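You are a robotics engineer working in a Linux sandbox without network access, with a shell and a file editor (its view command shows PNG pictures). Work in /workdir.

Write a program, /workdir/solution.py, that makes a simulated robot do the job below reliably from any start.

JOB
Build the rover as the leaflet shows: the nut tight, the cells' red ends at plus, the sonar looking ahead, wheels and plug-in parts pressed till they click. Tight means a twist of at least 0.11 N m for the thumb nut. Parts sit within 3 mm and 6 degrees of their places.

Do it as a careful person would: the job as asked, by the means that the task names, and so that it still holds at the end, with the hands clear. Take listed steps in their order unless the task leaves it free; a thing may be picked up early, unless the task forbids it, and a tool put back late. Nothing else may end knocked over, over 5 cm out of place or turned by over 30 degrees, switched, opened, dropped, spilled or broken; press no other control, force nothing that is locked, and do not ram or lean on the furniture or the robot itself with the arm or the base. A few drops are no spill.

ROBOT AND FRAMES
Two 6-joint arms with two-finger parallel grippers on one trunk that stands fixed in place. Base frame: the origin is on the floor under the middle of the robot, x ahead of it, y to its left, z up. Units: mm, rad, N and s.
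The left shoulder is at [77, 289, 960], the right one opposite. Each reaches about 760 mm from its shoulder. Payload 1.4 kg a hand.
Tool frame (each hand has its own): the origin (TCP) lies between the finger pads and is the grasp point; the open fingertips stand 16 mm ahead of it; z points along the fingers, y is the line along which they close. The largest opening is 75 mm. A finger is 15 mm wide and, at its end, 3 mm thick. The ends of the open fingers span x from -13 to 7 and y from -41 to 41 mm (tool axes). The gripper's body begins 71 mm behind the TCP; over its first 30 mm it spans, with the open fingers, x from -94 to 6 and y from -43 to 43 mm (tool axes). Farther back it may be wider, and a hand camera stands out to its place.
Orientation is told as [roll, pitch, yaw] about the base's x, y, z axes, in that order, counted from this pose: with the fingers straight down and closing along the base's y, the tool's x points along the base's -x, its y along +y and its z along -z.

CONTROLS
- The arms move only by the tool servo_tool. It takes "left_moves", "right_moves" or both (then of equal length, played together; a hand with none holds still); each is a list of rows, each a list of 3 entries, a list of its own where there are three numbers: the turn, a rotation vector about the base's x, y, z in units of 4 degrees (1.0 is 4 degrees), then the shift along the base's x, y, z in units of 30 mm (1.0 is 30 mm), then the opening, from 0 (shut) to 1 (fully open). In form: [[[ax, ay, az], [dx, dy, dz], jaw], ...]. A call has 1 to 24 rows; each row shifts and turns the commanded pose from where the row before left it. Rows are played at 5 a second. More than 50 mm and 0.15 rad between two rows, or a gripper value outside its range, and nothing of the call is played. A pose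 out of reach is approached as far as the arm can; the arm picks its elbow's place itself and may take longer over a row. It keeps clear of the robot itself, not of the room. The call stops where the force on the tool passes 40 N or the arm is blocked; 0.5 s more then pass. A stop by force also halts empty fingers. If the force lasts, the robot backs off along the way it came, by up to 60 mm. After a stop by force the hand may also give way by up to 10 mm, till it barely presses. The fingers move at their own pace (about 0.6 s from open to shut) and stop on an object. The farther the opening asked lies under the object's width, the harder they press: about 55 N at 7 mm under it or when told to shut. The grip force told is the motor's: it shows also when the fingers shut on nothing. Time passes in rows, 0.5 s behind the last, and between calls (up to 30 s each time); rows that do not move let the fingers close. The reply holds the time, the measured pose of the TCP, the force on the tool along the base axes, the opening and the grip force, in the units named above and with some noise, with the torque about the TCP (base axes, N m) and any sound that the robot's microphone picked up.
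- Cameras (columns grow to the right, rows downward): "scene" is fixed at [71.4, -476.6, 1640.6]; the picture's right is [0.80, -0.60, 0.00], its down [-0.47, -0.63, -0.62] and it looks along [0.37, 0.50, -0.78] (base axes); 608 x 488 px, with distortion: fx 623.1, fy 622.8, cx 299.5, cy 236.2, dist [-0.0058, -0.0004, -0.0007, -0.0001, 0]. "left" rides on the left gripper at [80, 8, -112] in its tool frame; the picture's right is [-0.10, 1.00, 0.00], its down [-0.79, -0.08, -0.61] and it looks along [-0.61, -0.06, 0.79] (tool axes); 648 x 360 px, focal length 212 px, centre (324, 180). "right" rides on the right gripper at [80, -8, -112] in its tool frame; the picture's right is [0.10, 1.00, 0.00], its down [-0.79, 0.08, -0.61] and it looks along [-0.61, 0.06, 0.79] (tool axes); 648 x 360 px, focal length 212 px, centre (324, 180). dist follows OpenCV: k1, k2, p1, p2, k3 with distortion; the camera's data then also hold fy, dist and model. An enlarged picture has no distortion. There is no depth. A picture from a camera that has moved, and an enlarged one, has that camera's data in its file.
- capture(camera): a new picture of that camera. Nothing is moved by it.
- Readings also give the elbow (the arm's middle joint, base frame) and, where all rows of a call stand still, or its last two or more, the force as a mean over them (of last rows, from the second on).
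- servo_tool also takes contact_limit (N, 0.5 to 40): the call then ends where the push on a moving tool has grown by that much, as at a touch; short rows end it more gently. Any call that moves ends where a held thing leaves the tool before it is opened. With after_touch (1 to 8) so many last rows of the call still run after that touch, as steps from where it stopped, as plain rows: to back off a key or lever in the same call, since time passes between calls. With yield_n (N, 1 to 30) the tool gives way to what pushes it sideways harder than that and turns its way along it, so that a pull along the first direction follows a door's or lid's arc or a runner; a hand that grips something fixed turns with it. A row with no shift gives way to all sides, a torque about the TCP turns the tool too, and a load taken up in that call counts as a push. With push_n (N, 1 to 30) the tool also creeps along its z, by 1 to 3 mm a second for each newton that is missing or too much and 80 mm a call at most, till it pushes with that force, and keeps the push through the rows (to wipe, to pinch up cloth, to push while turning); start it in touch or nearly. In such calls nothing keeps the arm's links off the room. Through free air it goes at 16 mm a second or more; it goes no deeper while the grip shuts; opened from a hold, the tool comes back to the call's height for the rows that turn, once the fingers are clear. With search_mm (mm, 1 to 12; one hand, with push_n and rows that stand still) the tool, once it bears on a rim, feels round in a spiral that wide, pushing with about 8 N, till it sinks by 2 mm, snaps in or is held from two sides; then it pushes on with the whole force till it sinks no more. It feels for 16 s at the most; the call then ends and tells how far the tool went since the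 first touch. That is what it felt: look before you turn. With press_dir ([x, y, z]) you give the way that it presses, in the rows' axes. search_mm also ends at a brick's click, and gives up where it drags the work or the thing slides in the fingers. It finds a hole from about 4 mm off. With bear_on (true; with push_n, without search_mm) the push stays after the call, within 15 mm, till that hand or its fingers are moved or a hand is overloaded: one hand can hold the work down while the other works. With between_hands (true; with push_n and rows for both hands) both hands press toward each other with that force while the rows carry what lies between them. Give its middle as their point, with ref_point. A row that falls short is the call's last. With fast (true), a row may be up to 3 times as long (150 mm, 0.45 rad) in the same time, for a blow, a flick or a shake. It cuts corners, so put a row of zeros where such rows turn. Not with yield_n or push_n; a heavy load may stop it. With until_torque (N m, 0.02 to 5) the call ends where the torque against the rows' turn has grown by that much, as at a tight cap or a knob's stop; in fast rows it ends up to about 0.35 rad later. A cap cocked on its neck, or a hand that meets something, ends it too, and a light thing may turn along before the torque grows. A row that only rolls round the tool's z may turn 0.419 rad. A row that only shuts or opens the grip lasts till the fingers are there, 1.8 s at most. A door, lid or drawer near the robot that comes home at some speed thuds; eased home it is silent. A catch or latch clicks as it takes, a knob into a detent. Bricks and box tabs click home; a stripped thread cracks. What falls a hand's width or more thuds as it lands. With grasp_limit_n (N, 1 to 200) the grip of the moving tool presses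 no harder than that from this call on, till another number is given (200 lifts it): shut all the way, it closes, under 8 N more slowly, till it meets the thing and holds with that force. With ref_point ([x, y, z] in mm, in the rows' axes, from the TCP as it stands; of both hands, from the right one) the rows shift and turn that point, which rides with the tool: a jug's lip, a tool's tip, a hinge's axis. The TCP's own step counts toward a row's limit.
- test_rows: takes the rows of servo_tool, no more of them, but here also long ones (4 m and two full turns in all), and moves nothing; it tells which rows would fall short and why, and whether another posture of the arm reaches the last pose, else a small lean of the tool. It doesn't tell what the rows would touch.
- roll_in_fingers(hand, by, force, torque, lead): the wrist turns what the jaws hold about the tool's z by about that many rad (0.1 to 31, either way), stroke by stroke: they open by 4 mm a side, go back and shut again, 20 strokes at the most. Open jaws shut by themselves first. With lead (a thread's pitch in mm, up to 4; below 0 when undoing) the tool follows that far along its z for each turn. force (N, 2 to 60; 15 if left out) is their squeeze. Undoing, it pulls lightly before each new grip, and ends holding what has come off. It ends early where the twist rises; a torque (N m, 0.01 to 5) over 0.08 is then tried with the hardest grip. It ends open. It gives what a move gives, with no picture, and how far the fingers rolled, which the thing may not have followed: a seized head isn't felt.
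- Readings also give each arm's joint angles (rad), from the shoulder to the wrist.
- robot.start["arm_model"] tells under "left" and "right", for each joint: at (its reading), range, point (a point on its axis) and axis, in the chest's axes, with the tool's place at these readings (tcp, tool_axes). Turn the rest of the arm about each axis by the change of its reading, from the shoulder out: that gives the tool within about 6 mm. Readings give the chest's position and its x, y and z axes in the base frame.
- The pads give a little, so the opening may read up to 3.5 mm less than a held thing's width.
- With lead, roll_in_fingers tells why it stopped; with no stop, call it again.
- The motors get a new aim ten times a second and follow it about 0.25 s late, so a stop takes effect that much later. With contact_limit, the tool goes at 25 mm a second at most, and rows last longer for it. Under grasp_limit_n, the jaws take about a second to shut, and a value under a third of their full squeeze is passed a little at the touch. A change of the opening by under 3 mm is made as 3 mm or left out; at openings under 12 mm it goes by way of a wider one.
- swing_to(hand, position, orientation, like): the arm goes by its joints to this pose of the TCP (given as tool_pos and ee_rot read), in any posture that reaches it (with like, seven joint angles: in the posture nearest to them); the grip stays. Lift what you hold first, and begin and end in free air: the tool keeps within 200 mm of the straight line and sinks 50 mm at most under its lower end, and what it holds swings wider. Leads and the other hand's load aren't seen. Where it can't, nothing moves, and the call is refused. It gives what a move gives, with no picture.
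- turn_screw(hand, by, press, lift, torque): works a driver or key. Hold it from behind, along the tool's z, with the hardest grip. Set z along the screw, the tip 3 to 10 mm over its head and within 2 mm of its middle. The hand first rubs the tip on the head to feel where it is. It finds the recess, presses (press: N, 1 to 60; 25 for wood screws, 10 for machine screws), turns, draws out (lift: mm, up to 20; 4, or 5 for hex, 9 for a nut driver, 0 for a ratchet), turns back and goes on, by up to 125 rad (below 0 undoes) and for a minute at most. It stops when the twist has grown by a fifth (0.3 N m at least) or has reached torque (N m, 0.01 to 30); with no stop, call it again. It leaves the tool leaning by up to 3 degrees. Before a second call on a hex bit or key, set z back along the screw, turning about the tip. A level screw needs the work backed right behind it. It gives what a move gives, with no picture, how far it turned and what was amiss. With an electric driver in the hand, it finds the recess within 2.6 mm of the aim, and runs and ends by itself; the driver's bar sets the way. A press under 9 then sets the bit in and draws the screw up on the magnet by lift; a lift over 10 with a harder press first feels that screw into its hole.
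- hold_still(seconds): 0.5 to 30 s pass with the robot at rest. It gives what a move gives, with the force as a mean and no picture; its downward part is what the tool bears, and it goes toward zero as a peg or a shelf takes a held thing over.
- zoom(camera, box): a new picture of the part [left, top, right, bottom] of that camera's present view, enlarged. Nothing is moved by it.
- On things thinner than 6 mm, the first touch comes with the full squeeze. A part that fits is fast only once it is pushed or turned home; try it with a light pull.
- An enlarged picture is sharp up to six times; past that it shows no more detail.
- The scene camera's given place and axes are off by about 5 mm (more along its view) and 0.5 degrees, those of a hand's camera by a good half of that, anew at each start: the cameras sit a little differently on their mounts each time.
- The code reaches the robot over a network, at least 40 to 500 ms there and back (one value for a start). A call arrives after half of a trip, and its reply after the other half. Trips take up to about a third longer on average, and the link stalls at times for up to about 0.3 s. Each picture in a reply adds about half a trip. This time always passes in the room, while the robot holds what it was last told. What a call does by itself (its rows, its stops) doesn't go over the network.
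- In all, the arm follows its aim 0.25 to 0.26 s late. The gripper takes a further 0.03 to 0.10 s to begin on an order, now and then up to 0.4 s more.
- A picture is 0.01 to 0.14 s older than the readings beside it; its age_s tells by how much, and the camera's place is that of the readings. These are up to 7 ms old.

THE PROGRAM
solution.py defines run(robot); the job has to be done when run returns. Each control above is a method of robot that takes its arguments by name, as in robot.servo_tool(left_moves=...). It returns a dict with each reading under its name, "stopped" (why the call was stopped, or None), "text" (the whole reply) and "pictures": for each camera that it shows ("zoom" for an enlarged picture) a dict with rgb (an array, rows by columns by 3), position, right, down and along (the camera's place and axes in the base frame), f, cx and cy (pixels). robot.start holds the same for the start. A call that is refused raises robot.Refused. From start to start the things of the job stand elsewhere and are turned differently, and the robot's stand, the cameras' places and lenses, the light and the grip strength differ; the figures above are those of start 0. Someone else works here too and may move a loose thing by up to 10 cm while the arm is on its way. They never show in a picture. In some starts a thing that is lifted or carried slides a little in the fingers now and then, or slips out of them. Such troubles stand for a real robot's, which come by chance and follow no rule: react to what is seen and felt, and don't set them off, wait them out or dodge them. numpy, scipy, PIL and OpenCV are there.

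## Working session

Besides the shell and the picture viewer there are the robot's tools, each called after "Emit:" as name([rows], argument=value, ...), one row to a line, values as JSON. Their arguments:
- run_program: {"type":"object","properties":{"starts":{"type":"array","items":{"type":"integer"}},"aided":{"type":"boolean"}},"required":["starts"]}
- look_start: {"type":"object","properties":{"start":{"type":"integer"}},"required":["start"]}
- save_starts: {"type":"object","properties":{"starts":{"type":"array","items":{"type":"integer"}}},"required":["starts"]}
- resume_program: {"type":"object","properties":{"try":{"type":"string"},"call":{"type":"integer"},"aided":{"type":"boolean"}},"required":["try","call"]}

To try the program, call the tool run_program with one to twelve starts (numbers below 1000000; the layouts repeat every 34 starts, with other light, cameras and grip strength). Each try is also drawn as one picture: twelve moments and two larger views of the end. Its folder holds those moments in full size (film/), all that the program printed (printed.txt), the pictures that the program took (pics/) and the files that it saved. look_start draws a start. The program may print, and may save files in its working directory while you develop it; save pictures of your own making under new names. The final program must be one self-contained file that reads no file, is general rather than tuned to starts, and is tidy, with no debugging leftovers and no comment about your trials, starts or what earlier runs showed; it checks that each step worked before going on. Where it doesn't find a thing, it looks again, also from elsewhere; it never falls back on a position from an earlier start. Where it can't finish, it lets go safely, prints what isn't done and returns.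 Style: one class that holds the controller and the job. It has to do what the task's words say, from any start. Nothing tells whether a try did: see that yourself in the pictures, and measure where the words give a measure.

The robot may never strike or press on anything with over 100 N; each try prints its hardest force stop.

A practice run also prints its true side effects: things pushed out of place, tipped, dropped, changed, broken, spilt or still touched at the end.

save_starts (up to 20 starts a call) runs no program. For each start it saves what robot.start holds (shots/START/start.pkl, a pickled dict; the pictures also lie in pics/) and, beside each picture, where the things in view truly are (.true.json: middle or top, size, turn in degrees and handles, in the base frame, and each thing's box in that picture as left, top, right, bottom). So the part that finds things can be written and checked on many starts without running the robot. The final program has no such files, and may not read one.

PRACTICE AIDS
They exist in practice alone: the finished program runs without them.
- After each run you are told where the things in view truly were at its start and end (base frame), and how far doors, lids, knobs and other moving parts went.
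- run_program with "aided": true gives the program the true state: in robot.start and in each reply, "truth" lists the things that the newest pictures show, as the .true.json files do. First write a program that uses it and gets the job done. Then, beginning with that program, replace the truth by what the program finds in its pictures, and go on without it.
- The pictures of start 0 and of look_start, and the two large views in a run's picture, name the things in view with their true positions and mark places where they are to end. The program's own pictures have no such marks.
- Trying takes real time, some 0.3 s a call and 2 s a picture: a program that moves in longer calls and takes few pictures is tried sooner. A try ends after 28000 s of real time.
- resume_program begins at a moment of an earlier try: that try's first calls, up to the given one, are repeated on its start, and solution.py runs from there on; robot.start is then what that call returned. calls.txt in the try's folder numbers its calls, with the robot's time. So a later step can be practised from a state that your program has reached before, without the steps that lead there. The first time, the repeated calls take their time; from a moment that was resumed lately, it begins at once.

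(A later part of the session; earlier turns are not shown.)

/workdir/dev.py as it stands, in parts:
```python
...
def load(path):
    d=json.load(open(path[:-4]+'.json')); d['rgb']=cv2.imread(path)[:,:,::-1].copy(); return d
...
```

```bash
cd /workdir && cat src/g_survey.py && cat src/d_vision.py | head -175
```

```text
    # ------------------------------------------------------------ finding things

    def overlook(self, arm, ahead, aside):
        """Go to a high pose from which the table is seen round a place."""
        side = np.sign(arm.root[1])
        tilt = np.clip((ahead - 360) / 6, 5, 35)
        place = (270 + 2 * tilt, side * np.clip(side * aside, 20, 460), self.table() + 335)
        self.travel(arm, solve(arm, frame(place, turn(Y, -tilt) @ DOWN))[0], 3)

    def spot_chassis(self, arm):
        """Look for the yellow deck in all that a hand's camera sees."""
        pic = self.snap(arm, np.r_[0, 0, arm.lens.size])
        red, yellow, _ = np.moveaxis(tints(pic), -1, 0)
        for points, area in blobs(pic, (yellow > 0.85) & (red > 0.05) & (red < 0.5), self.table() + DECK, 16)[:3]:
            if area < 2500 or not 200 < np.median(points[:, 0]) < 800:
                continue
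            middle, (first, second), degrees = cv2.minAreaRect(points[:, :2].astype(np.float32))
            close = self.photo(arm, np.r_[middle, self.table()], 300)
            for heading in degrees + 90 * (first > second) + np.array([0, 180]):
                before = self.chassis, self.learnt.copy()
                self.expect_chassis(middle, heading)
                if self.see_chassis(close, 25, 9):
                    return True
                self.chassis, self.learnt = before
        return False

    def find_chassis(self):
        for ahead, aside in ((480, 100), (480, -100), (400, 250), (400, -250), (560, 200), (560, -200)):
            arm = self.arms[aside < 0]
            self.overlook(arm, ahead, aside)
            if self.spot_chassis(arm):
                return
        raise Setback("the chassis is nowhere to be seen")

    def learn_tint(self, pic):
        """The table's colour in this camera, from beside the chassis."""
        uv = self.random.uniform(0, 1, (20000, 2)) * pic.size
        beyond = (np.abs(carry(inverse(self.chassis), on_plane(pic, uv, self.table()))[:, :2]) - (50, 122)).max(axis=1)
        u, v = uv[(beyond > 10) & (beyond < 70)].astype(int).T
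        samples = tints(pic)[v, u]
        pic.arm.table_tint = commonest_tint(samples, np.median(samples, axis=0))

    def size_up(self, pic, kind, place, ups, leaning=False):
        """The best fit of a kind of part that rests near a place with one of the axes up."""
        others, tries = self.scenery(pic), []
        leans = [np.zeros(3), X, Y, -X, -Y][:5 if leaning else 1]
        for up, lean in itertools.product(ups, leans):
            ways = len(variants(kind, lying(kind, up, place, 0)))
            for heading in np.arange(0, 360 / ways, 15):
                pose = nudged(lying(kind, up, place, heading), np.r_[4 * Z * lean.any(), 0.35 * lean])
                tries.append((*slide(pic, kind.shape, inverse(pic.pose) @ pose, others, 0.4 * kind.size.max() + 6, 1.0), pose))
        fits = []
        for local, _, pose in sorted(tries, key=lambda tried: -tried[1])[:10 if leaning else 4]:
            pose[:3, 3] = on_plane(pic, pixels(pic, local[:3, 3]), pose[2, 3])
            fits.append(self.match(pic, kind.shape, pose, others, *((5, 12) if leaning else ((10, 10, 2.5), (0.7, 0.7, 12)))))
        return max(fits, key=lambda seen: seen.score)

    def clues(self, pic, kind):
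        """Places on the table, not taken by known things, that show about as much of a kind's colour as it has."""
        places, table, wood = [], painted(pic, "table"), painted(pic, "wood")
        areas = np.prod(kind.size) / kind.size
        ring = np.array([turn(Z, a)[0] for a in range(0, 360, 15)]) * (0.6 * kind.size.max() + 8)
        for points, area in blobs(pic, painted(pic, kind.paint), self.table() + np.median(kind.size) / 2, 3):
            place = points.mean(axis=0)
            local = carry(inverse(pic.pose), np.vstack([place, place + ring]))
            uv = pixels(pic, local[1:])
            u, v = uv[within(pic, uv, 0)].astype(int).T
            if (0.15 * areas.min() < area < 1.3 * np.linalg.norm(areas) and 200 < place[0] < 800
                    and np.linalg.norm(local[0]) < 650 and (table | wood)[v, u].sum() > 5
                    and np.isinf(cast(self.scenery(pic), np.zeros(3), unit(local[:1]))[0][0])):
                places.append(np.r_[place[:2], self.table() + BOARD * (wood[v, u].sum() > table[v, u].sum())])
        return places

    def missing(self):
        return [kind for kind in SEARCH_ORDER if sum(part.kind is kind for part in self.parts) < len(kind.seats)]

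    def gather(self, pic, any_way):
        """Take a closer look at whatever in a picture could be a missing part."""
        for kind in self.missing():
            for place in self.clues(pic, kind):
                if kind not in self.missing() or any(np.linalg.norm(self.pose_of(part)[:2, 3] - place[:2]) < 12 for part in self.parts):
                    continue
                close = self.photo(pic.arm, place + 8 * Z, 70 + kind.size.max())
                for ups in (kind.rests[:1], kind.rests[1:])[:1 + any_way]:
                    seen = self.size_up(close, kind, place, ups)
                    self.tell("clue", kind, close, seen)
                    whole = within(close, pixels(close, carry(seen.local, kind.shape.corners)), 3).all()
                    if whole and seen.score > kind.likeness + 0.08:
                        self.parts.append(Part(kind, tidied(kind, seen.pose), place[2] - self.table()))
                        break

    def oddities(self, pic, kind):
        """The pixels of the chassis that show no deck where it should be bare, or a kind's colour where nothing has it."""
        uv = 3 * np.indices(pic.size // 3).T + 1.5
        paints = cast(self.scenery(pic), np.zeros(3), rays_at(pic, uv).reshape(-1, 3))[1].reshape(uv.shape[:2])
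        unlike = np.abs(PALETTE - PALETTE[PAINT[kind.paint]]).max(axis=1) > 50
        unlike[[PAINT["table"], PAINT["finger"], PAINT["unsure"]]] = False
        deck, other = (cv2.resize(cv2.erode(mask.astype(np.uint8), np.ones((3, 3))), pic.size, interpolation=cv2.INTER_NEAREST) > 0
                       for mask in (paints == PAINT["deck"], unlike[paints]))
        return (deck & ~painted(pic, "gold")) | (other & painted(pic, kind.paint))

    def gather_strays(self, arm):
        """Find the missing parts that have come to lie on the chassis."""
        pic = self.sight_chassis(arm, self.chassis[:3, 3], 4, 2, 220)
        for kind in self.missing():
            height = self.table() + DECK + 3
            for points, area in blobs(pic, self.oddities(pic, kind), height + np.median(kind.size) / 2, 4)[:2]:
                if kind in self.missing() and area > 0.2 * np.prod(kind.size) / kind.size.max():
                    place = np.r_[points.mean(axis=0)[:2], height]
                    close = self.sight_chassis(arm, place, span=80 + kind.size.max())
                    seen = self.size_up(close, kind, place, kind.rests, leaning=True)
                    self.tell("clue", kind, close, seen)
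                    if seen.score > kind.likeness + 0.08:
                        self.parts.append(Part(kind, tidied(kind, seen.pose)))

    def scan(self, arm, any_way=False):
        """Note the bare table and the wheel rest, and find missing parts, in what a camera sees beyond its fingers."""
        (width, height), places = arm.lens.size, MAP_PLACES + self.table() * Z
        for left in (0, 0.45 * width):
            pic = self.snap(arm, (left, 0, left + 0.55 * width, 0.55 * height))
            local = carry(inverse(pic.pose), places)
            uv = pixels(pic, local)
            shown = within(pic, uv, 1) & (local[..., 2] > 50) & (np.linalg.norm(local, axis=-1) < 800)
            on_deck = carry(inverse(self.chassis), on_plane(pic, uv[shown], self.table() + DECK / 2))
            shown[shown] = (np.abs(on_deck[:, :2]) > (62, 135)).any(axis=1)
            u, v = uv[shown].astype(int).T
            for paint, known in (("table", self.bare), ("wood", self.wood)):
                known[shown] |= cv2.morphologyEx(painted(pic, paint).astype(np.uint8), cv2.MORPH_OPEN, np.ones((5, 5)))[v, u] > 0
            self.gather(pic, any_way)

    def chart(self):
        """Guess how high all else stands: the wider a patch that is not seen to be flat, the higher."""
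        known = np.zeros(MAP_SHAPE, np.float32)
        for body, pose in [(CHASSIS, self.chassis)] + [(part.kind.shape, self.pose_of(part)) for part in self.parts]:
            stamp(known, body, pose)
        self.bare = joined(self.bare | (grown(known, 16) > 0), [self.chassis[:3, 3]])
        board = cv2.morphologyEx(self.wood.astype(np.uint8), cv2.MORPH_OPEN, np.ones((4, 4)))
        board = cv2.morphologyEx(board, cv2.MORPH_CLOSE, np.ones((25, 25))) > 0
        self.board |= joined(board, [part.pose[:3, 3] for part in self.parts if part.floor == BOARD and part.seat is None])
        behind = np.maximum.accumulate(self.bare, axis=0) | (MAP_PLACES[..., 0] > 500)
        width = cv2.distanceTransform((behind & ~self.bare & ~(self.board & self.wood)).astype(np.uint8), cv2.DIST_L2, 3) * CELL_MM
        cone = np.minimum(3.5 * np.maximum(width - 3, 0), np.where(MAP_PLACES[..., 0] > 480, 300, 100))
        self.ground = np.maximum(cone, BOARD * self.board).astype(np.float32)
        self.bare &= ~self.board

    def survey(self):
        ahead, aside = self.chassis[:2, 3]
        for arm in self.arms[::-1]:
            for farther, wider in ((60, 90), (-70, 270)):
                self.overlook(arm, ahead + farther, aside + wider * np.sign(arm.root[1]))
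                self.scan(arm)
        self.chart()

# ---------------------------------------------------------------- pictures


def picture(data):
    axes = square(np.array([data["right"], data["down"], data["along"]]).T)
    return SimpleNamespace(rgb=data["rgb"].astype(np.float32), f=data["f"], middle=np.array([data["cx"], data["cy"]]),
                           size=np.array(data["rgb"].shape[1::-1]), pose=frame(data["position"], axes))


def pixels(pic, points):
    """Where points, given in the camera's axes, lie in the picture."""
    return pic.middle + pic.f * points[..., :2] / np.maximum(points[..., 2:], 1.0)


def rays_at(pic, uv):
    flat = (np.asarray(uv, float) - pic.middle) / pic.f
    return unit(np.concatenate([flat, np.ones_like(flat[..., :1])], axis=-1))


def colours_at(image, uv):
    at = (uv - 0.5).astype(np.float32)
    return cv2.remap(image, at[..., 0], at[..., 1], cv2.INTER_LINEAR, borderMode=cv2.BORDER_REPLICATE)


def within(pic, uv, margin):
    return np.all((uv > margin) & (uv < pic.size - margin), axis=-1)


def edges_seen(pic, body, pose, others=(), most=700):
    """Points on the edges that the camera sees, with the paints on both sides. Poses are in the camera's axes."""
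    points = carry(pose, body.points)
    rays = unit(points)
    left, right = body.left @ pose[:3, :3].T, body.right @ pose[:3, :3].T
    facing = np.c_[np.sum(left * rays, axis=1), np.sum(right * rays, axis=1)] < 0
    crease = facing.all(axis=1) & (np.sum(left * right, axis=1) < 0.85)
    keep = np.flatnonzero(((facing[:, 0] != facing[:, 1]) | crease) & (points[:, 2] > 20)
                          & within(pic, pixels(pic, points), 4))
    keep = keep[np.linspace(0, len(keep) - 1, min(len(keep), 3 * most)).astype(int)]
    points, rays, tangents = points[keep], rays[keep], body.tangents[keep] @ pose[:3, :3].T
    across = unit(np.cross(tangents, rays))
    across *= np.sign(np.sum(across * (left + right)[keep], axis=1))[:, None]
    distance = np.linalg.norm(points, axis=1)
    aside = across * np.maximum(0.3, 1.2 * distance / pic.f)[:, None]
    depth, paint = cast([(body, pose), *others], np.zeros(3),
                        unit(np.vstack([points + 0.02 * across, points - aside, points + aside])))
    depth, (_, inner, outer) = depth.reshape(3, -1), paint.reshape(3, -1)
    crease = crease[keep]
    good = (depth[0] > distance - 0.5) & (inner == body.paint[keep]) & (depth[1] > distance - 3)
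    good &= (inner != PAINT["unsure"]) & (outer != PAINT["unsure"]) & (depth[2] > distance - 3)
    plain = np.abs(PALETTE[inner] - PALETTE[outer]).max(axis=1) < 30
    good &= ~plain | (inner == PAINT["steel"]) | (crease & (inner != PAINT["rim"]))
    good = np.flatnonzero(good)
    good = good[np.linspace(0, len(good) - 1, min(len(good), most)).astype(int)]
    uv = pixels(pic, points[good])
    along = unit(pixels(pic, points[good] + 0.1 * tangents[good]) - uv)
    normals = along[:, ::-1] * (1, -1)
    normals *= np.sign(np.sum(normals * (pixels(pic, points[good] + 0.1 * across[good]) - uv), axis=1))[:, None]
    metal = (inner == PAINT["steel"]) | (inner == PAINT["gold"])
    loose = plain | (inner == PAINT["steel"]) | (outer == PAINT["steel"]) | ((inner == PAINT["cream"]) & (outer == PAINT["table"]))
    return SimpleNamespace(points=body.points[keep][good], normals=normals, inner=inner[good], outer=outer[good],
                           loose=loose[good], crease=(crease & plain & ~metal)[good])


TONES = np.array([[0.25, 0.25, 0.25], [1.0, -1.0, 0.0], [0.45, 0.45, -0.9]])


def edge_strengths(pic, edges, uv, reach):
    """How much the picture, at whole pixel steps across each edge, changes as that edge's paints would have it."""
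    steps = np.arange(-reach - 3, reach + 4)
    along = edges.normals[:, ::-1] * (1, -1)
    line = uv[:, None] + steps[None, :, None] * edges.normals[:, None]
    profile = sum(colours_at(pic.rgb, line + k * along[:, None]) for k in (-2, -1, 0, 1, 2)) / 5
    rise = (profile[:, 4:] + profile[:, 3:-1] - profile[:, 1:-3] - profile[:, :-4]) / 2
    level = (profile[:, 4:] + profile[:, :-4]).mean(axis=2) / 2 + 25
    change = rise @ TONES.T
    wanted = unit((PALETTE[edges.outer] - PALETTE[edges.inner]) @ TONES.T)
    size = np.linalg.norm(change, axis=2)
    agree = np.einsum("ijk,ik->ij", change, wanted)
    raw = np.where(edges.loose[:, None], size, np.maximum(agree, 0) ** 2 / (size + 1e-6))
    return raw, raw / level


def edge_offsets(pic, edges, uv, reach):
    """How many pixels outward each edge is found, and how sure that is."""
    raw, strength = edge_strengths(pic, edges, uv, reach)
    steps = np.arange(-reach, reach + 1)
    peak = (raw[:, 1:-1] >= raw[:, :-2]) & (raw[:, 1:-1] > raw[:, 2:])
    sure = 1 - np.exp(-(strength[:, 1:-1] / 0.15) ** 2)
    merit = peak * np.sqrt(strength[:, 1:-1]) * sure * np.exp(-0.7 * (steps / reach) ** 2)
    best, rows = merit.argmax(axis=1), np.arange(len(uv))
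    before, top, after = (raw[rows, best + k] for k in range(3))
    fine = np.clip(0.5 * (after - before) / (2 * top - before - after + 1e-6), -0.5, 0.5)
    return steps[best] + fine, (peak * sure)[rows, best]


def slopes(pic, edges, pose):
    """Pixels that each edge moves outward for each component of a nudge of the pose."""
    points = carry(pose, edges.points)
    pull = np.c_[edges.normals, -np.sum(edges.normals * points[:, :2], axis=1) / points[:, 2]] * pic.f / points[:, 2:]
    return np.c_[pull, np.cross(points - pose[:3, 3], pull)]


def spread(mm, degrees, axes=np.eye(3)):
    """The weight of a guess that is good to so many mm along, and degrees about, the given axes."""
    both = np.kron(np.eye(2), axes)
    return both @ np.diag(np.r_[np.broadcast_to(mm, 3), np.radians(np.broadcast_to(degrees, 3))] ** -2.0) @ both.T


def fit(pic, body, pose, others=(), guess=None, weight=spread(20, 10), reaches=(3, 2, 1.2, 0.7, 0.5, 0.4)):
    """Lay a shape's edges on those of the picture, seeking them within the reaches (mm) in turn.

    The outline may show a little swollen or shrunk, so a small thing's size tells little of how far away it is.
    """
    guess, prior = pose if guess is None else guess, block_diag(weight, 0.15 ** -2)
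    result = SimpleNamespace(pose=pose, score=0.0, count=0, weight=weight, metal=0.0, swell=0.0)
    for reach_mm in reaches:
        edges = edges_seen(pic, body, pose, others)
        if len(edges.points) < 12:
            return result
        scale = pic.f / np.median(carry(pose, edges.points)[:, 2])
        reach, outline = max(2, round(reach_mm * scale)), ~edges.crease
        uv = pixels(pic, carry(pose, edges.points))
        offsets, sure = edge_offsets(pic, edges, uv, reach)
        sure = sure * np.where(outline, 1, 0.4 * (reach_mm < 1))
        rows, step, back = np.c_[slopes(pic, edges, pose), scale * outline], np.zeros(7), np.r_[gap(pose, guess), 0]
        for width in (reach, reach / 2, reach / 3, max(0.6, reach / 5)):
            weights = sure / (1 + ((offsets - rows @ step) / width) ** 2) ** 2
            trust = min(1, 60 / len(rows)) / max(0.5, reach / 5) ** 2
            normal = trust * (rows.T * weights) @ rows
            step = np.linalg.solve(normal + prior, trust * rows.T @ (weights * offsets) + prior @ back)
        pose = nudged(pose, step[:6])
    matched = sure * np.exp(-0.5 * ((offsets - rows @ step) / max(1.0, 0.2 * scale)) ** 2)
    weight = normal[:6, :6] - np.outer(normal[6, :6], normal[6, :6]) / (normal + prior)[6, 6]
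    return SimpleNamespace(pose=pose, score=matched[outline].sum() / (outline.sum() + 5), count=len(rows), weight=weight,
                           metal=np.sum((matched - 0.4)[edges.inner == PAINT["steel"]]), swell=step[6])


def slide(pic, body, pose, others=(), reach_mm=15, blur_mm=0.7):
    """Shift a shape across the line of sight to where its outline meets the most edges; gives the pose and a mark."""
    edges = edges_seen(pic, body, pose, others, most=160)
    use = ~edges.crease
    if use.sum() < 10:
        return pose, 0.0
    points = carry(pose, edges.points[use])
    scale = pic.f / np.median(points[:, 2])
    shrink = max(1, round(blur_mm * scale))
    cache = pic.__dict__.setdefault("slopes", {})
    if shrink not in cache:
        small = cv2.GaussianBlur(pic.rgb, (0, 0), 0.8 * shrink)[shrink // 2::shrink, shrink // 2::shrink]
        level = small.mean(axis=2, keepdims=True) + 25
        cache[shrink] = [cv2.Sobel(small, -1, *way) / 4 @ TONES.T.astype(np.float32) / level for way in ((1, 0), (0, 1))]
    by_x, by_y = cache[shrink]
    n = max(1, round(reach_mm * scale / shrink))
    by_x, by_y = (np.pad(g, ((n, n + 1), (n, n + 1), (0, 0))) for g in (by_x, by_y))
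    wanted = unit((PALETTE[edges.outer] - PALETTE[edges.inner]) @ TONES.T).astype(np.float32)
    total = np.zeros((2 * n + 1, 2 * n + 1), np.float32)
    cells = (pixels(pic, points) / shrink).astype(int)
    for (u, v), (nx, ny), tone, loose in zip(cells, edges.normals[use], wanted[use], edges.loose[use]):
        window = np.s_[v:v + 2 * n + 1, u:u + 2 * n + 1]
        change = float(nx) * by_x[window] + float(ny) * by_y[window]
        size = np.sqrt(np.einsum("ijk,ijk->ij", change, change))
        value = 0.7 * size if loose else np.maximum(change @ tone, 0) ** 2 / (size + 1e-6)
        total += value / (value + 0.15)
    v, u = np.unravel_index(total.argmax(), total.shape)
    middle = points.mean(axis=0)
    ray = rays_at(pic, pixels(pic, middle) + (np.array([u, v]) - n) * shrink)
    swing = Rotation.from_rotvec(np.cross(unit(middle), ray)).as_matrix()
    return frame(axes=swing) @ pose, total.max() / (len(cells) + 5)
```

```bash
cd /workdir && cat ed.py lg.sh tr.py chk.py build.py; ls runs | tail -14; ls runs/062_start4 | head -30; du -sh runs; df -h . | tail -1
```

```text
def sub(f,*pairs):
    f='/workdir/src/'+f.split('/')[-1]; s=open(f).read()
    for a,b in zip(pairs[::2],pairs[1::2]):
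        assert s.count(a)>=1,(f,a)
        s=s.replace(a,b)
    open(f,'w').write(s)
def func(f,name,new):
    """replace a function or method by new text"""
    import re
    f='/workdir/src/'+f.split('/')[-1]; s=open(f).read()
    m=re.search(r'^( *)(@.*\n *)?def %s\('%name,s,re.M); ind=len(m.group(1))
    e=re.compile(r'^ {0,%d}[^ \n]'%ind,re.M).search(s,s.index('\n',m.end())+1)
    end=e.start() if e else len(s); tail=s[m.start():end]; tail=tail[len(tail.rstrip('\n')):]
    open(f,'w').write(s[:m.start()]+(new.strip('\n')+tail if new.strip() else '')+s[end:])
#!/bin/bash
# lg.sh RUN from to : condensed log
awk -v a=${2:-0} -v b=${3:-99999} '($1=="CK" && $3>=a && $3<=b) || ($1!="CK" && $1>=a && $1<=b)' /workdir/runs/$1*/log.txt | grep -v " load \| trim \| floor " | awk '/ miss /{m=$0;n++;next} {if(m!=""){print m" (x"n")";m="";n=0} print}' | sed 's/  */ /g; s/\[ /[/g' | cut -c1-130
import sys,pickle,glob,numpy as np
from lib import *
np.set_printoptions(precision=1,suppress=True,linewidth=200)
f=open(glob.glob('runs/%s*/trace.pkl'%sys.argv[1])[0],'rb'); a,b=map(float,sys.argv[2:4]); first={}; last=None
while True:
    try: t,ch,d=pickle.load(f)
    except EOFError: break
    if a<=t<=b:
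        for s in (['left','right'] if len(sys.argv)<5 else [{'l':'left','r':'right'}[sys.argv[4]]]):
            T,lead,F,M,w,q=d[s]; first.setdefault(s,T); g=gap(first[s],T)
            line=' '.join(map(str,[s[0],carry(T,TIP),np.degrees(g[3:]),'lead',(1e3*lead).round().astype(int),'F',F.round().astype(int),'w',w]))
            if line!=last: print('%.1f'%t,' '.join(line.split()).replace('[ ','['))
            last=line
"""poor man's lint: undefined names and self attributes in lib.py (or given file)"""
import ast,sys,builtins,re
f=sys.argv[1] if len(sys.argv)>1 else 'lib.py'; src=open(f).read(); t=ast.parse(src)
top=set(dir(builtins))
for n in t.body:
    if isinstance(n,(ast.FunctionDef,ast.ClassDef)): top.add(n.name)
    elif isinstance(n,(ast.Import,ast.ImportFrom)): top|={(a.asname or a.name).split('.')[0] for a in n.names}
    else: top|={x.id for x in ast.walk(n) if isinstance(x,ast.Name) and isinstance(x.ctx,ast.Store)}
fs=[n for n in t.body if isinstance(n,ast.FunctionDef)]+[m for c in t.body if isinstance(c,ast.ClassDef) for m in c.body if isinstance(m,ast.FunctionDef)]
for fn in fs:
    loc={x.id for x in ast.walk(fn) if isinstance(x,ast.Name) and isinstance(x.ctx,ast.Store)}|{a.arg for a in ast.walk(fn) if isinstance(a,ast.arg)}|{x.name for x in ast.walk(fn) if isinstance(x,(ast.FunctionDef,ast.ExceptHandler))}
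    used={x.id for x in ast.walk(fn) if isinstance(x,ast.Name) and isinstance(x.ctx,ast.Load)}
    for x in used-loc-top: print('undefined',fn.name,x)
    for x in loc-used-{'_','self',fn.name,None}: print('unused',fn.name,x)
A={x.attr for x in ast.walk(t) if isinstance(x,ast.Attribute) and isinstance(x.ctx,ast.Store)}|{fn.name for fn in fs}
for x in {x.attr for x in ast.walk(t) if isinstance(x,ast.Attribute) and isinstance(x.value,ast.Name) and x.value.id=='self'}-A: print('no self.',x)
for n in sorted((top-set(dir(builtins)))|{fn.name for fn in fs}):
    if len(re.findall(r'\b%s\b'%n,src))<2: print('never used',n)
import glob
open('/workdir/lib.py','w').write(''.join(open(f).read() for f in sorted(glob.glob('/workdir/src/*.py'))))
059_start0
060_start0
061_start1
062_start14
062_start2
062_start22
062_start25
062_start29
062_start3
062_start4
062_start5
063_start14
064_start22
064_start56
calls.txt
ck_0_0.0.pkl
ck_1038_1793.6.pkl
ck_162_236.8.pkl
ck_223_338.4.pkl
ck_248_379.2.pkl
ck_302_469.9.pkl
ck_355_559.8.pkl
ck_557_1002.5.pkl
ck_567_1023.1.pkl
ck_572_1027.9.pkl
ck_580_1041.9.pkl
ck_585_1046.5.pkl
ck_593_1060.3.pkl
ck_599_1065.4.pkl
ck_663_1165.3.pkl
ck_673_1186.2.pkl
ck_679_1191.5.pkl
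ck_816_1365.8.pkl
ck_864_1497.8.pkl
ck_917_1587.5.pkl
ck_954_1650.4.pkl
ck_97_124.0.pkl
ck_995_1718.9.pkl
film
film.png
log.txt
map.png
pics
printed.txt
4.4G	runs
/dev/vda        252G  6.0G   76G   8% /
```

```bash
cd /workdir && for r in runs/061_* runs/062_*; do echo "== $r"; grep -v "^CK" $r/printed.txt | cut -c1-110 | uniq -c | head -24; done
```

```text
== runs/061_start1
      1 Setback (mount the line sensor): the line sensor is not in its seat.
      5 Setback (mount the line sensor): there is no way to take the line sensor.
      1 Not done: mount the line sensor, and what follows that in the leaflet.
== runs/062_start14
      1 Setback (press the wheels home): stopped in row 24 (right hand): the arm was blocked; the commanded pose is no
      1 The rover is built.
== runs/062_start2
      1 Setback (mount the gear motor): the gear motor is not where it was.
      1 Setback (mount the wheel): the wheel was missed by the fingers.
      1 Setback (mount the cell): stopped in row 8 (left hand): the held thing left the tool; the commanded pose is no
      1 Setback (mount the cell): the cell slipped out of the fingers.
      1 Setback (mount the line sensor): the line sensor was missed by the fingers.
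      1 Setback (mount the line sensor): the line sensor is not where it was put.
      6 Setback (bring the chassis within reach): there is no way to take the line sensor.
      1 Not done: bring the chassis within reach, and what follows that in the leaflet.
== runs/062_start22
      1 Setback (press the wheels home): a wheel is not pressed home.
      5 Setback (press the wheels home): stopped in row 4 (left hand): the arm was blocked; the commanded pose is now 
      1 Not done: press the wheels home, and what follows that in the leaflet.
== runs/062_start25
      1 Setback (mount the wheel): the wheel was missed by the fingers.
      1 Setback (mount the wheel): the wheel does not go in.
      6 Setback (press the wheels home): stopped in row 4 (right hand): the arm was blocked; the commanded pose is now
      1 Not done: press the wheels home, and what follows that in the leaflet.
== runs/062_start29
      2 Setback (tighten the thumb nut): the chassis is not where it was.
      3 Setback (tighten the thumb nut): stopped in row 8 (left hand): the arm was blocked (hand on something outside)
      1 Setback (mount the wheel): the chassis is not where it was.
      6 Setback (press the wheels home): there is no room to press the wheels.
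      1 Not done: press the wheels home, and what follows that in the leaflet.
== runs/062_start3
      6 Setback (tighten the thumb nut): stopped in row 8 (right hand): the arm was blocked (hand on something outside
      1 Not done: tighten the thumb nut, and what follows that in the leaflet.
== runs/062_start4
      4 Setback (mount the wheel): the wheel is not where it was.
      1 Setback (press the wheels home): stopped in row 20 (right hand): the force on the tool passed its limit at 44 
      1 Setback (press the wheels home): a wheel is not pressed home.
      2 Setback (press the wheels home): stopped in row 4 (left hand): the arm was blocked; the commanded pose is now 
      1 Setback (press the wheels home): a wheel is not pressed home.
      1 Setback (press the wheels home): stopped in row 4 (left hand): the arm was blocked; the commanded pose is now 
      1 Not done: press the wheels home, and what follows that in the leaflet.
== runs/062_start5
      1 Setback (mount the gear motor): the chassis is not where it was.
      1 Setback (mount the tail lamp): stopped in row 22 (right hand): the force on the tool passed its limit at 48 N 
      1 Setback (mount the sonar): the sonar is not where it was put.
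      1 Setback (press the sonar home): the sonar does not go home.
      1 Setback (mount the sonar): the chassis is not where it was.
      1 Setback (press the wheels home): the sonar is not where it was put.
      1 Setback (press the wheels home): the wheel is not in its seat.
      4 Setback (press the wheels home): stopped in row 4 (left hand): the arm was blocked; the commanded pose is now 
      1 Not done: press the wheels home, and what follows that in the leaflet.
```

```bash
cd /workdir && for r in runs/061_* runs/062_*; do echo "== $r"; awk '/^CK/{w=$4" "$5" "$6} w=="mount the wheel" && (/ plan / || / force / || /^CK/ || / grip /){print}' $r/log.txt | sed 's/  */ /g; s/\[ /[/g' | awk '/ force /{n++; next} {if(n){print "   attempts",n; n=0}; if(/ plan /)print} END{if(n)print "   attempts",n}' | cut -c1-70 | tr '\n' ';'; echo; done
```

```text
== runs/061_start1
 944.9 plan wheel left SEAT [6. 6.] 43.0;   attempts 1;1019.0 plan wheel left SEAT [0. 0.] 43.0;   attempts 2;
== runs/062_start14
1027.2 plan wheel left SEAT [0. 0.] 43.0;   attempts 1;1086.8 plan wheel left [269. 91.] [0. 0.] 16.0;1125.7 plan wheel right SEAT [0. 0.] 43.0;   attempts 1;
== runs/062_start2
 789.6 plan wheel left SEAT [0. 0.] 43.0;   attempts 1; 851.5 plan wheel left [359. 215.] [6. 6.] 16.0; 885.2 plan wheel left [361. 217.] [6. 6.] 16.0; 918.6 plan wheel left SEAT [0. 0.] 43.0;   attempts 4;
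== runs/062_start22
 837.4 plan wheel left SEAT [0. 0.] 43.0;   attempts 3; 948.4 plan wheel left [343. 43.] [0. 0.] 16.0; 979.2 plan wheel right SEAT [0. 0.] 43.0;   attempts 1;
== runs/062_start25
 972.5 plan wheel left [383. 217.] [18. 18.] 16.0;1011.3 plan wheel left SEAT [6. 6.] 43.0;   attempts 5;1167.1 plan wheel left [383. 207.] [24. 24.] 16.0;1201.5 plan wheel left [379. 207.] [18. 18.] 16.0;1236.9 plan wheel left SEAT [0. 0.] 43.0;   attempts 8;1573.5 plan wheel left SEAT [0. 0.] 43.0;   attempts 1;
== runs/062_start29
1241.0 plan wheel left SEAT [6. 6.] 43.0;   attempts 6;1482.2 plan wheel right SEAT [6. 6.] 43.0;   attempts 1;1544.4 plan wheel left [321. 89.] [0. 0.] 16.0;1580.5 plan wheel right SEAT [0. 0.] 43.0;   attempts 2;
== runs/062_start3

== runs/062_start4
1002.5 plan wheel left SEAT [6. 6.] 43.0;1027.9 plan wheel left SEAT [6. 6.] 43.0;1046.5 plan wheel left SEAT [6. 6.] 43.0;1065.4 plan wheel left [375. 23.] [6. 6.] 16.0;1102.7 plan wheel right SEAT [0. 0.] 43.0;   attempts 1;1165.3 plan wheel left SEAT [6. 6.] 43.0;1191.5 plan wheel left [375. 23.] [6. 6.] 16.0;1225.7 plan wheel right SEAT [0. 0.] 43.0;   attempts 4;
== runs/062_start5
1114.2 plan wheel left [323. 49.] [12. 12.] 16.0;1158.2 plan wheel right SEAT [0. 0.] 43.0;   attempts 1;1235.2 plan wheel left SEAT [6. 6.] 43.0;   attempts 2;2866.1 plan wheel right SEAT [0. 0.] 43.0;   attempts 1;
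```

```bash
cd /workdir && ./lg.sh 062_start25 1011 1165 | head -60; ./lg.sh 062_start25 1236 1400 | head -50
```

```text
1011.3 part wheel 0.93 250 [-1.3 -6. -0.2 -0. -0. 0.3] sw -0.03
1011.3 plan wheel left SEAT [6. 6.] 43.0
1017.0 part wheel 0.95 524 [0.7 0.4 0.1 -0.1 -0. 0. ] sw 0.05
1023.0 part wheel 0.94 487 [-0.5 0.7 -0.2 0.2 -0. 0. ] sw 0.03
1025.3 grip 43.0 41.9 [1. 0. 0.7 -0. 0.3 0. ]
1039.3 miss [-5.9 8.2 4.5 0.2 0.1 -0.2] (x6)
1045.2 slid 0.92 [0.5 -1.3 2.1 -0.6 -0.1 0.2]
1054.3 miss [0.7 -0.4 1.2 0.9 1.5 -2.1] (x7)
1054.3 force [-0.65 1.42 -0.18] [415.98 92.51]
1061.8 miss [-5.3 5.8 4.5 -0.6 0.7 -0.4] (x3)
1067.7 slid 0.93 [0.1 0.2 -0.2 -1. -0.2 -0. ]
1081.0 miss [0.7 0.1 1.3 0.7 1.6 -4.1] (x9)
1081.0 force [1.01 0.37 -0.24] [415.13 89.14]
1088.5 miss [-5.5 6.6 5.8 -0.6 0.4 -0.6] (x3)
1094.3 slid 0.93 [0.3 -0.9 3. -1.2 -0.3 0.1]
1109.9 miss [0.6 -0.4 0.6 -1.1 -0. -3.8] (x10)
1109.9 force [-0.4 1.28 -0.02] [414.01 87.66]
1119.6 miss [-5.8 7.9 4.4 -0.3 0.7 -0.1] (x4)
1125.3 slid 0.88 [0.1 -0.3 0.2 -1.3 -0.3 -0. ]
1134.2 miss [-0.1 0.2 2.6 1.3 2. -2.3] (x7)
1134.2 force [-0.68 0.86 0.11] [414.41 87.37]
1141.7 miss [-5.9 7. 6.2 -0.4 0.4 -0.3] (x3)
1147.4 slid 0.9 [0.2 -0.4 1.9 -0.9 -0.2 -0.1]
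1161.5 miss [9.6 -0.2 0.9 0.1 0.1 -1.4] (x8)
1161.5 force [-2.84 2.15 0.26] [414.38 87.08]
1236.9 part wheel 0.94 248 [-2.7 1.1 -0.3 -0.1 0.1 -0.4] sw 0.12
1236.9 plan wheel left SEAT [0. 0.] 43.0
1242.8 part wheel 0.94 488 [-1.4 -0.9 -0.3 -0.2 0.1 -0.1] sw 0.07
1244.9 part wheel 0.94 498 [-0.1 -0.5 -0.5 -0.3 0.2 0.1] sw 0.03
1247.2 grip 43.0 41.9 [-0.5 0. 0.9 0. -0. -0. ]
1269.8 miss [7. -8.2 3. -0.5 -0.4 0. ] (x8)
1276.1 slid 0.91 [-0.7 -2.1 4.8 -0.7 -0.2 -0.1]
1291.0 miss [-1. 0.4 0. -0.4 0.2 -0.8] (x10)
1291.0 force [-2.81 0.69 0.85] [416.33 87.82]
1300.6 miss [8.4 -6.9 4.5 -0.2 -0.3 -0. ] (x4)
1306.2 slid 0.91 [0. -0.2 0.1 -0.5 -0.1 -0.2]
1317.0 miss [-0.9 0.4 -0.1 -1.5 -0.2 -0.9] (x8)
1317.0 force [-0.7 -1.95 2.1 ] [417.09 88.89]
1324.6 miss [6.8 -6.9 5. -0.3 -0.1 0.1] (x3)
1330.3 slid 0.91 [-0.3 -0.4 1.8 -0.7 -0.2 0. ]
1344.7 miss [-0.6 3.7 1.8 -3. -2.2 0. ] (x9)
1344.7 force [-3.54 1.77 1.31] [416.59 87.93]
1352.4 miss [9.3 -7. 5.1 -0.1 0.1 -0. ] (x3)
1358.3 slid 0.91 [-0.7 -0.9 3.4 -1.5 -0.4 -1. ]
1376.1 miss [-1.2 4.4 3.2 -6.3 -7.3 2.6] (x9)
1376.1 force [3.99 -3.58 -0.17] [415.47 92.36]
1383.3 miss [7.9 -8.1 4.8 -0.3 0.6 -0.3] (x3)
1389.1 slid 0.92 [0.1 0.2 -0.7 -1.4 -0.4 -0.3]
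```

```bash
cd /workdir && awk '$1>=1262 && $1<=1346' runs/062_start25/log.txt | grep -v " load " | sed 's/  */ /g; s/\[ /[/g' | cut -c1-100; python3 tr.py 062_start25 1276 1292 l
```

```text
1263.5 trim 1 [0 -7 0 -11 -8 -3] [-1 -2 -4 -14 -7 -1]
1263.5 miss [0.8 0.9 -1.7 -0.2 -0.8 -0.3]
1265.6 trim 1 [0 -4 0 8 0 0] [0 0 -5 -6 0 0]
1265.6 miss [2.8 2.1 -0.8 0.2 -1.1 -0.3]
1267.7 trim 1 [0 0 0 15 3 -3] [0 0 2 25 -5 -3]
1267.7 miss [-1.4 -2.7 -1.2 -0.9 -0.2 -0.1]
1269.8 trim 1 [0 0 0 -10 10 0] [0 0 -2 -4 1 0]
1269.8 miss [-0.6 -1.9 -0.8 -0.6 -0.6 -0. ]
1269.8 miss [7. -8.2 3. -0.5 -0.4 0. ]
1276.1 slid 0.91 [-0.7 -2.1 4.8 -0.7 -0.2 -0.1]
1276.1 miss [-0.3 -3.2 -0.2 -0.8 -0.2 -0.1]
1278.5 trim 1 [0 0 0 -10 3 0] [0 0 0 0 2 0]
1278.5 miss [-0.2 -3.2 -0.2 -0.7 0. -0.2]
1280.6 trim 1 [0 0 0 -10 3 0] [0 0 0 0 0 0]
1280.6 miss [-0.2 -3.2 -0.2 -0.7 0. -0.2]
1282.7 trim 1 [0 0 0 -10 4 0] [0 0 0 -7 2 0]
1282.7 miss [1. -2.3 -0.2 -0.4 -0.3 -0.1]
1284.4 trim 0 [0 0 0 0 0 26] [-2 0 0 0 0 21]
1284.4 miss [1. -1.4 -0.1 -0.5 0.1 -1.3]
1284.4 miss [7.3 -8.6 0.1 -0.5 0.2 -1.3]
1286.8 miss [-1.2 0.3 0.1 -0.4 0.2 -0.5]
1288.9 miss [-1.1 0.3 -0.1 -0.5 0.3 -0.5]
1291.0 miss [-1. 0.3 -0. -0.4 0.2 -0.9]
1291.0 miss [-1. 0.4 0. -0.4 0.2 -0.8]
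1291.0 force [-2.81 0.69 0.85] [416.33 87.82]
1296.2 miss [-2.8 -2.5 -0. -1. 0.6 -0.4]
1298.5 trim 1 [0 0 0 -16 4 -6] [0 0 2 -5 2 -6]
1298.5 miss [-1.6 -1.8 0.2 -0.8 0.3 -0.1]
1300.6 trim 1 [0 0 0 -10 3 0] [-2 0 -2 -10 0 0]
1300.6 miss [0.9 -0.5 0.6 -0.4 -0.2 -0.1]
1300.6 miss [8.4 -6.9 4.5 -0.2 -0.3 -0. ]
1306.2 slid 0.91 [0. -0.2 0.1 -0.5 -0.1 -0.2]
1306.2 miss [0.6 -0.9 -0.4 -0.4 0.1 -0.3]
1308.6 trim 1 [0 0 0 0 5 3] [0 -2 0 3 2 0]
1308.6 miss [-0.1 -1.4 -0.1 -0.5 0.3 -0.3]
1310.3 trim 0 [0 0 0 0 -3 33] [0 0 -2 0 -4 31]
1310.3 miss [0.6 -0.7 0. -0.8 0.6 -2.1]
1310.3 miss [6.8 -7.8 0.1 -0.8 0.7 -2.2]
1312.8 miss [-1. 0.7 -0.1 -1.5 -0. -0.9]
1314.9 miss [-0.9 0.7 -0.1 -1.4 -0.2 -0.9]
1317.0 miss [-0.9 0.7 -0.1 -1.3 -0.3 -0.9]
1317.0 miss [-0.9 0.4 -0.1 -1.5 -0.2 -0.9]
1317.0 force [-0.7 -1.95 2.1 ] [417.09 88.89]
1322.5 miss [-2.2 -0.1 -1.7 -0.4 0.4 -0.4]
1324.6 trim 1 [0 -4 0 -5 -4 -7] [0 0 -11 6 -5 -6]
1324.6 miss [-0.2 -0.2 1. -0.5 -0.3 -0.1]
1324.6 miss [6.8 -6.9 5. -0.3 -0.1 0.1]
1330.3 slid 0.91 [-0.3 -0.4 1.8 -0.7 -0.2 0. ]
1330.3 miss [-0.9 -1.3 0.6 -0.6 0. -0.1]
1332.6 trim 1 [0 0 0 -7 -8 0] [0 0 0 0 0 0]
1332.6 miss [-0.4 -1.3 0.7 -0.6 -0.2 -0.2]
1334.7 trim 1 [0 0 0 -6 -10 0] [2 0 -7 2 -4 0]
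1334.7 miss [0.6 -1.1 1.7 -0.6 -0.4 -0.2]
1336.5 trim 0 [0 0 0 0 -30 23] [-2 0 0 2 -18 17]
1336.5 miss [2.4 -3. 0.6 -1.6 -0.5 -1.3]
1338.6 trim 1 [0 0 0 0 -12 15] [0 2 -6 3 -1 11]
1338.6 miss [3.1 -2.5 1.9 -1.7 -0.5 -1.9]
1340.5 trim 0 [0 0 0 0 -30 -3] [0 0 0 0 -20 -1]
1340.5 miss [5. -4.9 0.8 -2.5 -1.1 -2.1]
1342.6 trim 1 [0 0 0 0 -13 -3] [0 0 -1 0 -1 1]
1342.6 miss [11.2 -12.1 0.9 -2.5 -1.2 -2. ]
1344.7 miss [-0.6 4. 2.7 -3. -2.2 0. ]
1344.7 miss [-0.6 3.7 1.8 -3. -2.2 0. ]
1344.7 force [-3.54 1.77 1.31] [416.59 87.93]
1276.1 l [493.4 28. 756. ] [-0. 0. -0.] lead [-5 14 6 -7 11 5] F [1 -1 2] w 42.5
1278.5 l [493.6 28.3 756.1] [0.1 -0.1 0. ] lead [-5 12 5 -2 11 5] F [1 -1 1] w 42.5
1280.6 l [493.5 28.3 756.1] [0.1 -0.1 0. ] lead [-5 12 5 -12 14 5] F [0 0 1] w 42.5
1282.7 l [495.1 27.4 756.2] [-0.1 -0.5 0. ] lead [-5 12 5 -15 15 5] F [-2 2 1] w 42.5
1284.4 l [495.4 26.7 756.4] [0.2 -0.4 -1.3] lead [-3 12 5 -6 15 13] F [-2 2 0] w 42.5
1286.8 l [502.8 37.7 757. ] [0.2 -0.4 -0.2] lead [9 14 3 -4 15 6] F [-2 0 0] w 42.5
1288.9 l [502.6 38.3 756.1] [0.4 -0.4 -0.1] lead [14 10 3 -4 13 6] F [0 -2 2] w 42.5
1291.0 l [503.5 40.1 756.6] [0.4 -0.4 0.1] lead [10 12 1 -4 13 6] F [-3 1 1] w 42.5
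1291.0 l [503.5 40. 756.5] [0.4 -0.4 0.1] lead [10 12 1 -4 13 6] F [-3 1 1] w 42.5
```

```bash
cd /workdir && for r in 061_start1 062_start14 062_start2 062_start22 062_start4 062_start5; do echo "== $r"; awk '/^CK/{w=$4" "$5" "$6} w=="press the wheels" && (/ inspect / || / heard / || / halted / || / bear /){print}' runs/$r/log.txt | sed 's/  */ /g; s/\[ /[/g; s/ loose.*//; s/inspect wheel//' | awk '/ bear /{b=$0; next} {if(b){print b; b=""} print}' | cut -c1-60 | head -19; done; python3 - <<'E'
import pickle,glob
print({tuple(round(v) for v in pickle.load(open(f,'rb'))['chest position']) for f in glob.glob('/workdir/shots/*/start.pkl')})
E
```

```text
== 061_start1
1103.0  0.48 216 [-3.9 -0.7 0.4 -0.1 -1.8 0.2]
1107.8  0.94 221 [2.5 -0.2 0.1 -0. 0.4 -0.5]
1148.5 bear 23 [18, 20]
1150.1 heard snap
1151.8 bear 31 [26, 27]
1176.6  0.82 210 [-0.5 -0.3 -0.1 0. -0.7 -0.9]
1180.5  0.91 182 [0.1 -0.3 0.2 -0. 0. -0.5]
== 062_start14
1205.8  0.87 212 [2.4 -0.4 0.1 -0.1 -0.4 -0.5]
1210.4  0.73 199 [-1.8 0.3 0.2 0. 0.2 -1.1]
1316.3 halted stopped in row 24 (right hand): the arm was bl
1348.4  0.81 214 [2.1 -0.5 -0.2 -0.2 0.1 -0.4]
1352.9  0.88 222 [-0.1 -0.6 -0.1 -0. -0.7 1.7]
1406.1 bear 23 [22, 22]
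1408.4 heard snap
1410.7 bear 31 [29, 29]
1436.8  0.94 183 [0.1 -0.5 0.1 0. 0. -0.1]
1442.2  0.64 219 [-0.4 -0.3 -0. -0. -0.6 -0.7]
== 062_start2
1065.8  0.86 220 [-3. -0. -0.1 -0. -1. -0.7]
1069.2  0.93 240 [4.3 -0.3 -0. 0.1 0.3 0.1]
1106.0 bear 20 [16, 17]
1107.4 heard snap
1109.0 bear 28 [23, 24]
1130.3  0.79 236 [-0.1 0. 0. -0.1 0.2 -0. ]
1134.2  0.94 215 [-0. -0.2 0. -0. 1. 1.2]
== 062_start22
1037.0  0.94 207 [-1.8 -0. 0.2 -0.1 -0.8 -0.3]
1040.8  0.78 219 [2.3 -0.3 -0. -0. 0.5 -0.4]
1136.7  0.56 228 [-2.2 -0. -0. 0.1 0.2 -0.4]
1140.3  0.92 211 [2.4 -0.2 0.1 0.1 1.4 -0.8]
1149.7  0.95 223 [-2. -0.1 0. 0.1 -0.5 -0.4]
1153.8  0.80 217 [2.5 -0.3 -0.1 -0.1 0.4 -0.9]
1184.9 bear 20 [17, 16]
1186.4 heard snap
1186.4 bear 23 [19, 18]
1188.4 heard snap
1188.4 halted stopped in row 4 (left hand): the arm was bloc
1214.9  0.94 185 [0.2 -0.2 0.1 0. -0.1 -0.1]
1225.4  0.93 191 [-0.3 -0.5 0.3 0. 0.4 -0. ]
1258.5 bear 23 [20, 19]
1260.5 halted stopped in row 4 (left hand): the arm was bloc
1280.2  0.94 261 [-0. 0. 0.2 -0. 0.1 0. ]
1283.9  0.94 178 [0.1 -0.4 0.3 0. -0.1 -0. ]
1316.1 bear 23 [20, 19]
1318.1 halted stopped in row 4 (left hand): the arm was bloc
== 062_start4
1369.3  0.89 220 [0. -0.3 0.1 0.2 0.5 -0.1]
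1373.8  0.94 216 [-5. 0. -0.2 0.2 -1. -1.9]
1479.4 halted stopped in row 20 (right hand): the force on t
1511.5  0.93 210 [0.2 -0.1 0. 0. 2.4 4.2]
1515.6  0.67 218 [-1.6 -0.1 -0.1 0.1 -0.4 -2.4]
1555.4 bear 29 [26, 25]
1577.8  0.72 187 [1.7 -0.4 0.6 -0.1 1. 2.8]
1581.9  0.91 187 [-0.1 -0.3 0.2 -0. 0.2 -1.7]
1591.2  0.81 181 [1.4 -0.2 0.2 0. 0. 2.7]
1594.8  0.91 215 [0.2 0. 0.1 0.1 -0.5 -1.6]
1630.0 bear 23 [20, 19]
1632.2 halted stopped in row 4 (left hand): the arm was bloc
1654.3  0.93 179 [-0.3 -0.6 -0. 0. 0.9 1.2]
1658.6  0.79 226 [0.5 -0.1 -0. 0. 0. 0.2]
1698.7 bear 26 [23, 23]
1700.9 halted stopped in row 4 (left hand): the arm was bloc
1722.6  0.87 186 [0.2 -0.6 0.5 0.1 -0.1 -1.2]
1726.3  0.92 453 [0.3 -0.5 0.1 0. 0.7 0.1]
1784.0  0.91 178 [-0. -0.4 0.3 0.1 -0.5 2.4]
== 062_start5
1368.3  0.72 220 [-3.8 -0.1 -0.1 -0. -1.5 0.4]
1373.0  0.93 240 [-0.2 -0.2 0.1 -0. 0. -0.1]
1407.2 bear 17 [13, 14]
1408.8 heard snap
1410.4 bear 25 [22, 22]
1434.6  0.93 228 [-0.1 0.1 0.1 -0. 0.1 -0.2]
1439.3  0.84 193 [0.9 -0.3 0.4 -0.1 1.1 1.4]
2771.1  0.76 223 [-0.1 0.2 -0.1 0. -0.9 -0.1]
2775.4  0.41 227 [-1.2 -0.1 -0. -0. 2.9 0.1]
2837.6  0.89 215 [0. 0.1 0. 0.1 -0.7 -0. ]
2841.9  0.38 217 [-0.1 -0. 0. 0. 9.2 0.1]
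2847.9  0.96 458 [16. 1.2 1. 0.1 0. 11.3]
2852.8  0.37 459 [14. 1.4 1. 0.1 -4.5 4.4]
2938.1  0.95 178 [-0. 0. 0.3 -0. -0.1 -0.1]
2942.3  0.85 198 [1.9 -0.7 0.4 0.2 -0.5 -0.6]
2980.0 bear 20 [17, 17]
2982.1 halted stopped in row 4 (left hand): the arm was bloc
3005.1  0.76 235 [0. 0.1 0.2 0. 0.2 -0.1]
3010.0  0.89 176 [1.6 -0.3 0.4 -0.1 -0.3 0.7]
{(0, 0, 960)}
```

```bash
cd /workdir && cat t31.py | head -20; sed -n 1,12p runs/062_start4/calls.txt | cut -c1-150; ls runs/062_start4/pics | sed -n '300,304p'; cat dev.py | head -40
```

```text
from devbot import *
import sys
def trace(run):
    f=open(glob.glob('runs/%s/trace.pkl'%run)[0],'rb'); out=[]
    while True:
        try: out.append(pickle.load(f))
        except EOFError: return out
if __name__=='__main__':
  class R: start=pickle.load(open('shots/0/start.pkl','rb'))
  b=Dev(R); np.set_printoptions(precision=0)
  for run in sorted(glob.glob('runs/062*')):
    L=open(run+'/log.txt').read().split('\n'); T=trace(run[5:]); ts=np.array([t[0] for t in T]); rows=[]
    for l,nxt in zip(L,L[1:]):
        w=l.split()
        if len(w)>2 and (w[1]=='bear' or (w[1]=='halted' and 'blocked' in l)):
            if w[1]=='bear' and ('bear' in nxt or 'heard' in nxt): continue
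            k=np.argmin(np.abs(ts-float(w[0]))); o=[]; cm=[]
            for a in b.arms:
                tool,lead,F,M,wd,q=T[k][2][a.side]; c=q+lead; q0=T[k-1][2][a.side][5] if w[1]=='halted' else q; cm.append((c,q0))
                mm,deg=apart(links(a,q0)[0],links(a,c)[0])
1 0.9 s swing_to
2 1.7 s swing_to
3 2.6 s swing_to
4 4.7 s servo_tool
5 5.6 s swing_to
6 9.3 s servo_tool
7 9.4 s zoom
8 9.7 s zoom
9 11.1 s swing_to
10 14.4 s servo_tool
11 15.3 s swing_to
12 19.1 s servo_tool
573_zoom.png
596_zoom.json
596_zoom.png
613_zoom.json
613_zoom.png
import cv2, json, numpy as np
from scipy.spatial.transform import Rotation as Rot
def load(path):
    d=json.load(open(path[:-4]+'.json')); d['rgb']=cv2.imread(path)[:,:,::-1].copy(); return d
def camT(p):
    T=np.eye(4); R=np.array([p['right'],p['down'],p['along']]).T
    u,s,vt=np.linalg.svd(R); T[:3,:3]=u@vt; T[:3,3]=p['position']; return T
def pose(x,y,z,yaw):
    T=np.eye(4); T[:3,:3]=Rot.from_euler('z',yaw,degrees=True).as_matrix(); T[:3,3]=x,y,z; return T
def proj(p,P,T=None):
    T=camT(p) if T is None else T
    d=(np.asarray(P,float)-T[:3,3])@T[:3,:3]
    return np.stack([p['cx']+p['f']*d[...,0]/d[...,2],p['cy']+p['f']*d[...,1]/d[...,2]],-1)
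def rect(p,T,xr,yr,s,axes=(0,1),c=0,Tc=None):
    """picture on the plane (axes) of frame T at coordinate c of the third axis"""
    xs=np.arange(xr[0],xr[1],1/s); ys=np.arange(yr[1],yr[0],-1/s)
    X,Y=np.meshgrid(xs,ys); P=np.full(X.shape+(3,),float(c)); P[...,axes[0]]=X; P[...,axes[1]]=Y
    uv=proj(p,P@T[:3,:3].T+T[:3,3],Tc).astype(np.float32)-0.5
    return cv2.remap(p['rgb'],uv[...,0],uv[...,1],cv2.INTER_CUBIC)[:,:,::-1].copy()
def grid(im,xr,yr,s,step=10):
    o=im.copy()
    for x in np.arange(np.ceil(xr[0]/step)*step,xr[1],step):
        u=int(round((x-xr[0])*s)); cv2.line(o,(u,0),(u,im.shape[0]),(255,255,0),1); cv2.putText(im,'%d'%x,(u+2,12),0,0.4,(0,0,255),1); cv2.putText(o,'%d'%x,(u+2,12),0,0.4,(0,0,255),1)
    for y in np.arange(np.ceil(yr[0]/step)*step,yr[1],step):
        v=int(round((yr[1]-y)*s)); cv2.line(o,(0,v),(im.shape[1],v),(255,255,0),1); cv2.putText(im,'%d'%y,(2,v-2),0,0.4,(0,0,255),1); cv2.putText(o,'%d'%y,(2,v-2),0,0.4,(0,0,255),1)
    return cv2.addWeighted(im,0.6,o,0.4,0)
def draw(pic,items,up=2,crop=None):
    import lib
    im=cv2.resize(np.clip(pic.rgb,0,255).astype(np.uint8)[:,:,::-1],None,fx=up,fy=up,interpolation=cv2.INTER_CUBIC)
    for k,(b,T) in enumerate(items):
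        e=lib.edges_seen(pic,b,T,items[:k]+items[k+1:],most=3000)
        if not len(e.points): continue
        for (u,v),c in zip(lib.pixels(pic,lib.carry(T,e.points))*up,e.crease):
            cv2.circle(im,(int((u-.5)*16),int((v-.5)*16)),12,(255,255,0) if c else (255,0,255),-1,cv2.LINE_AA,4)
    return im
```

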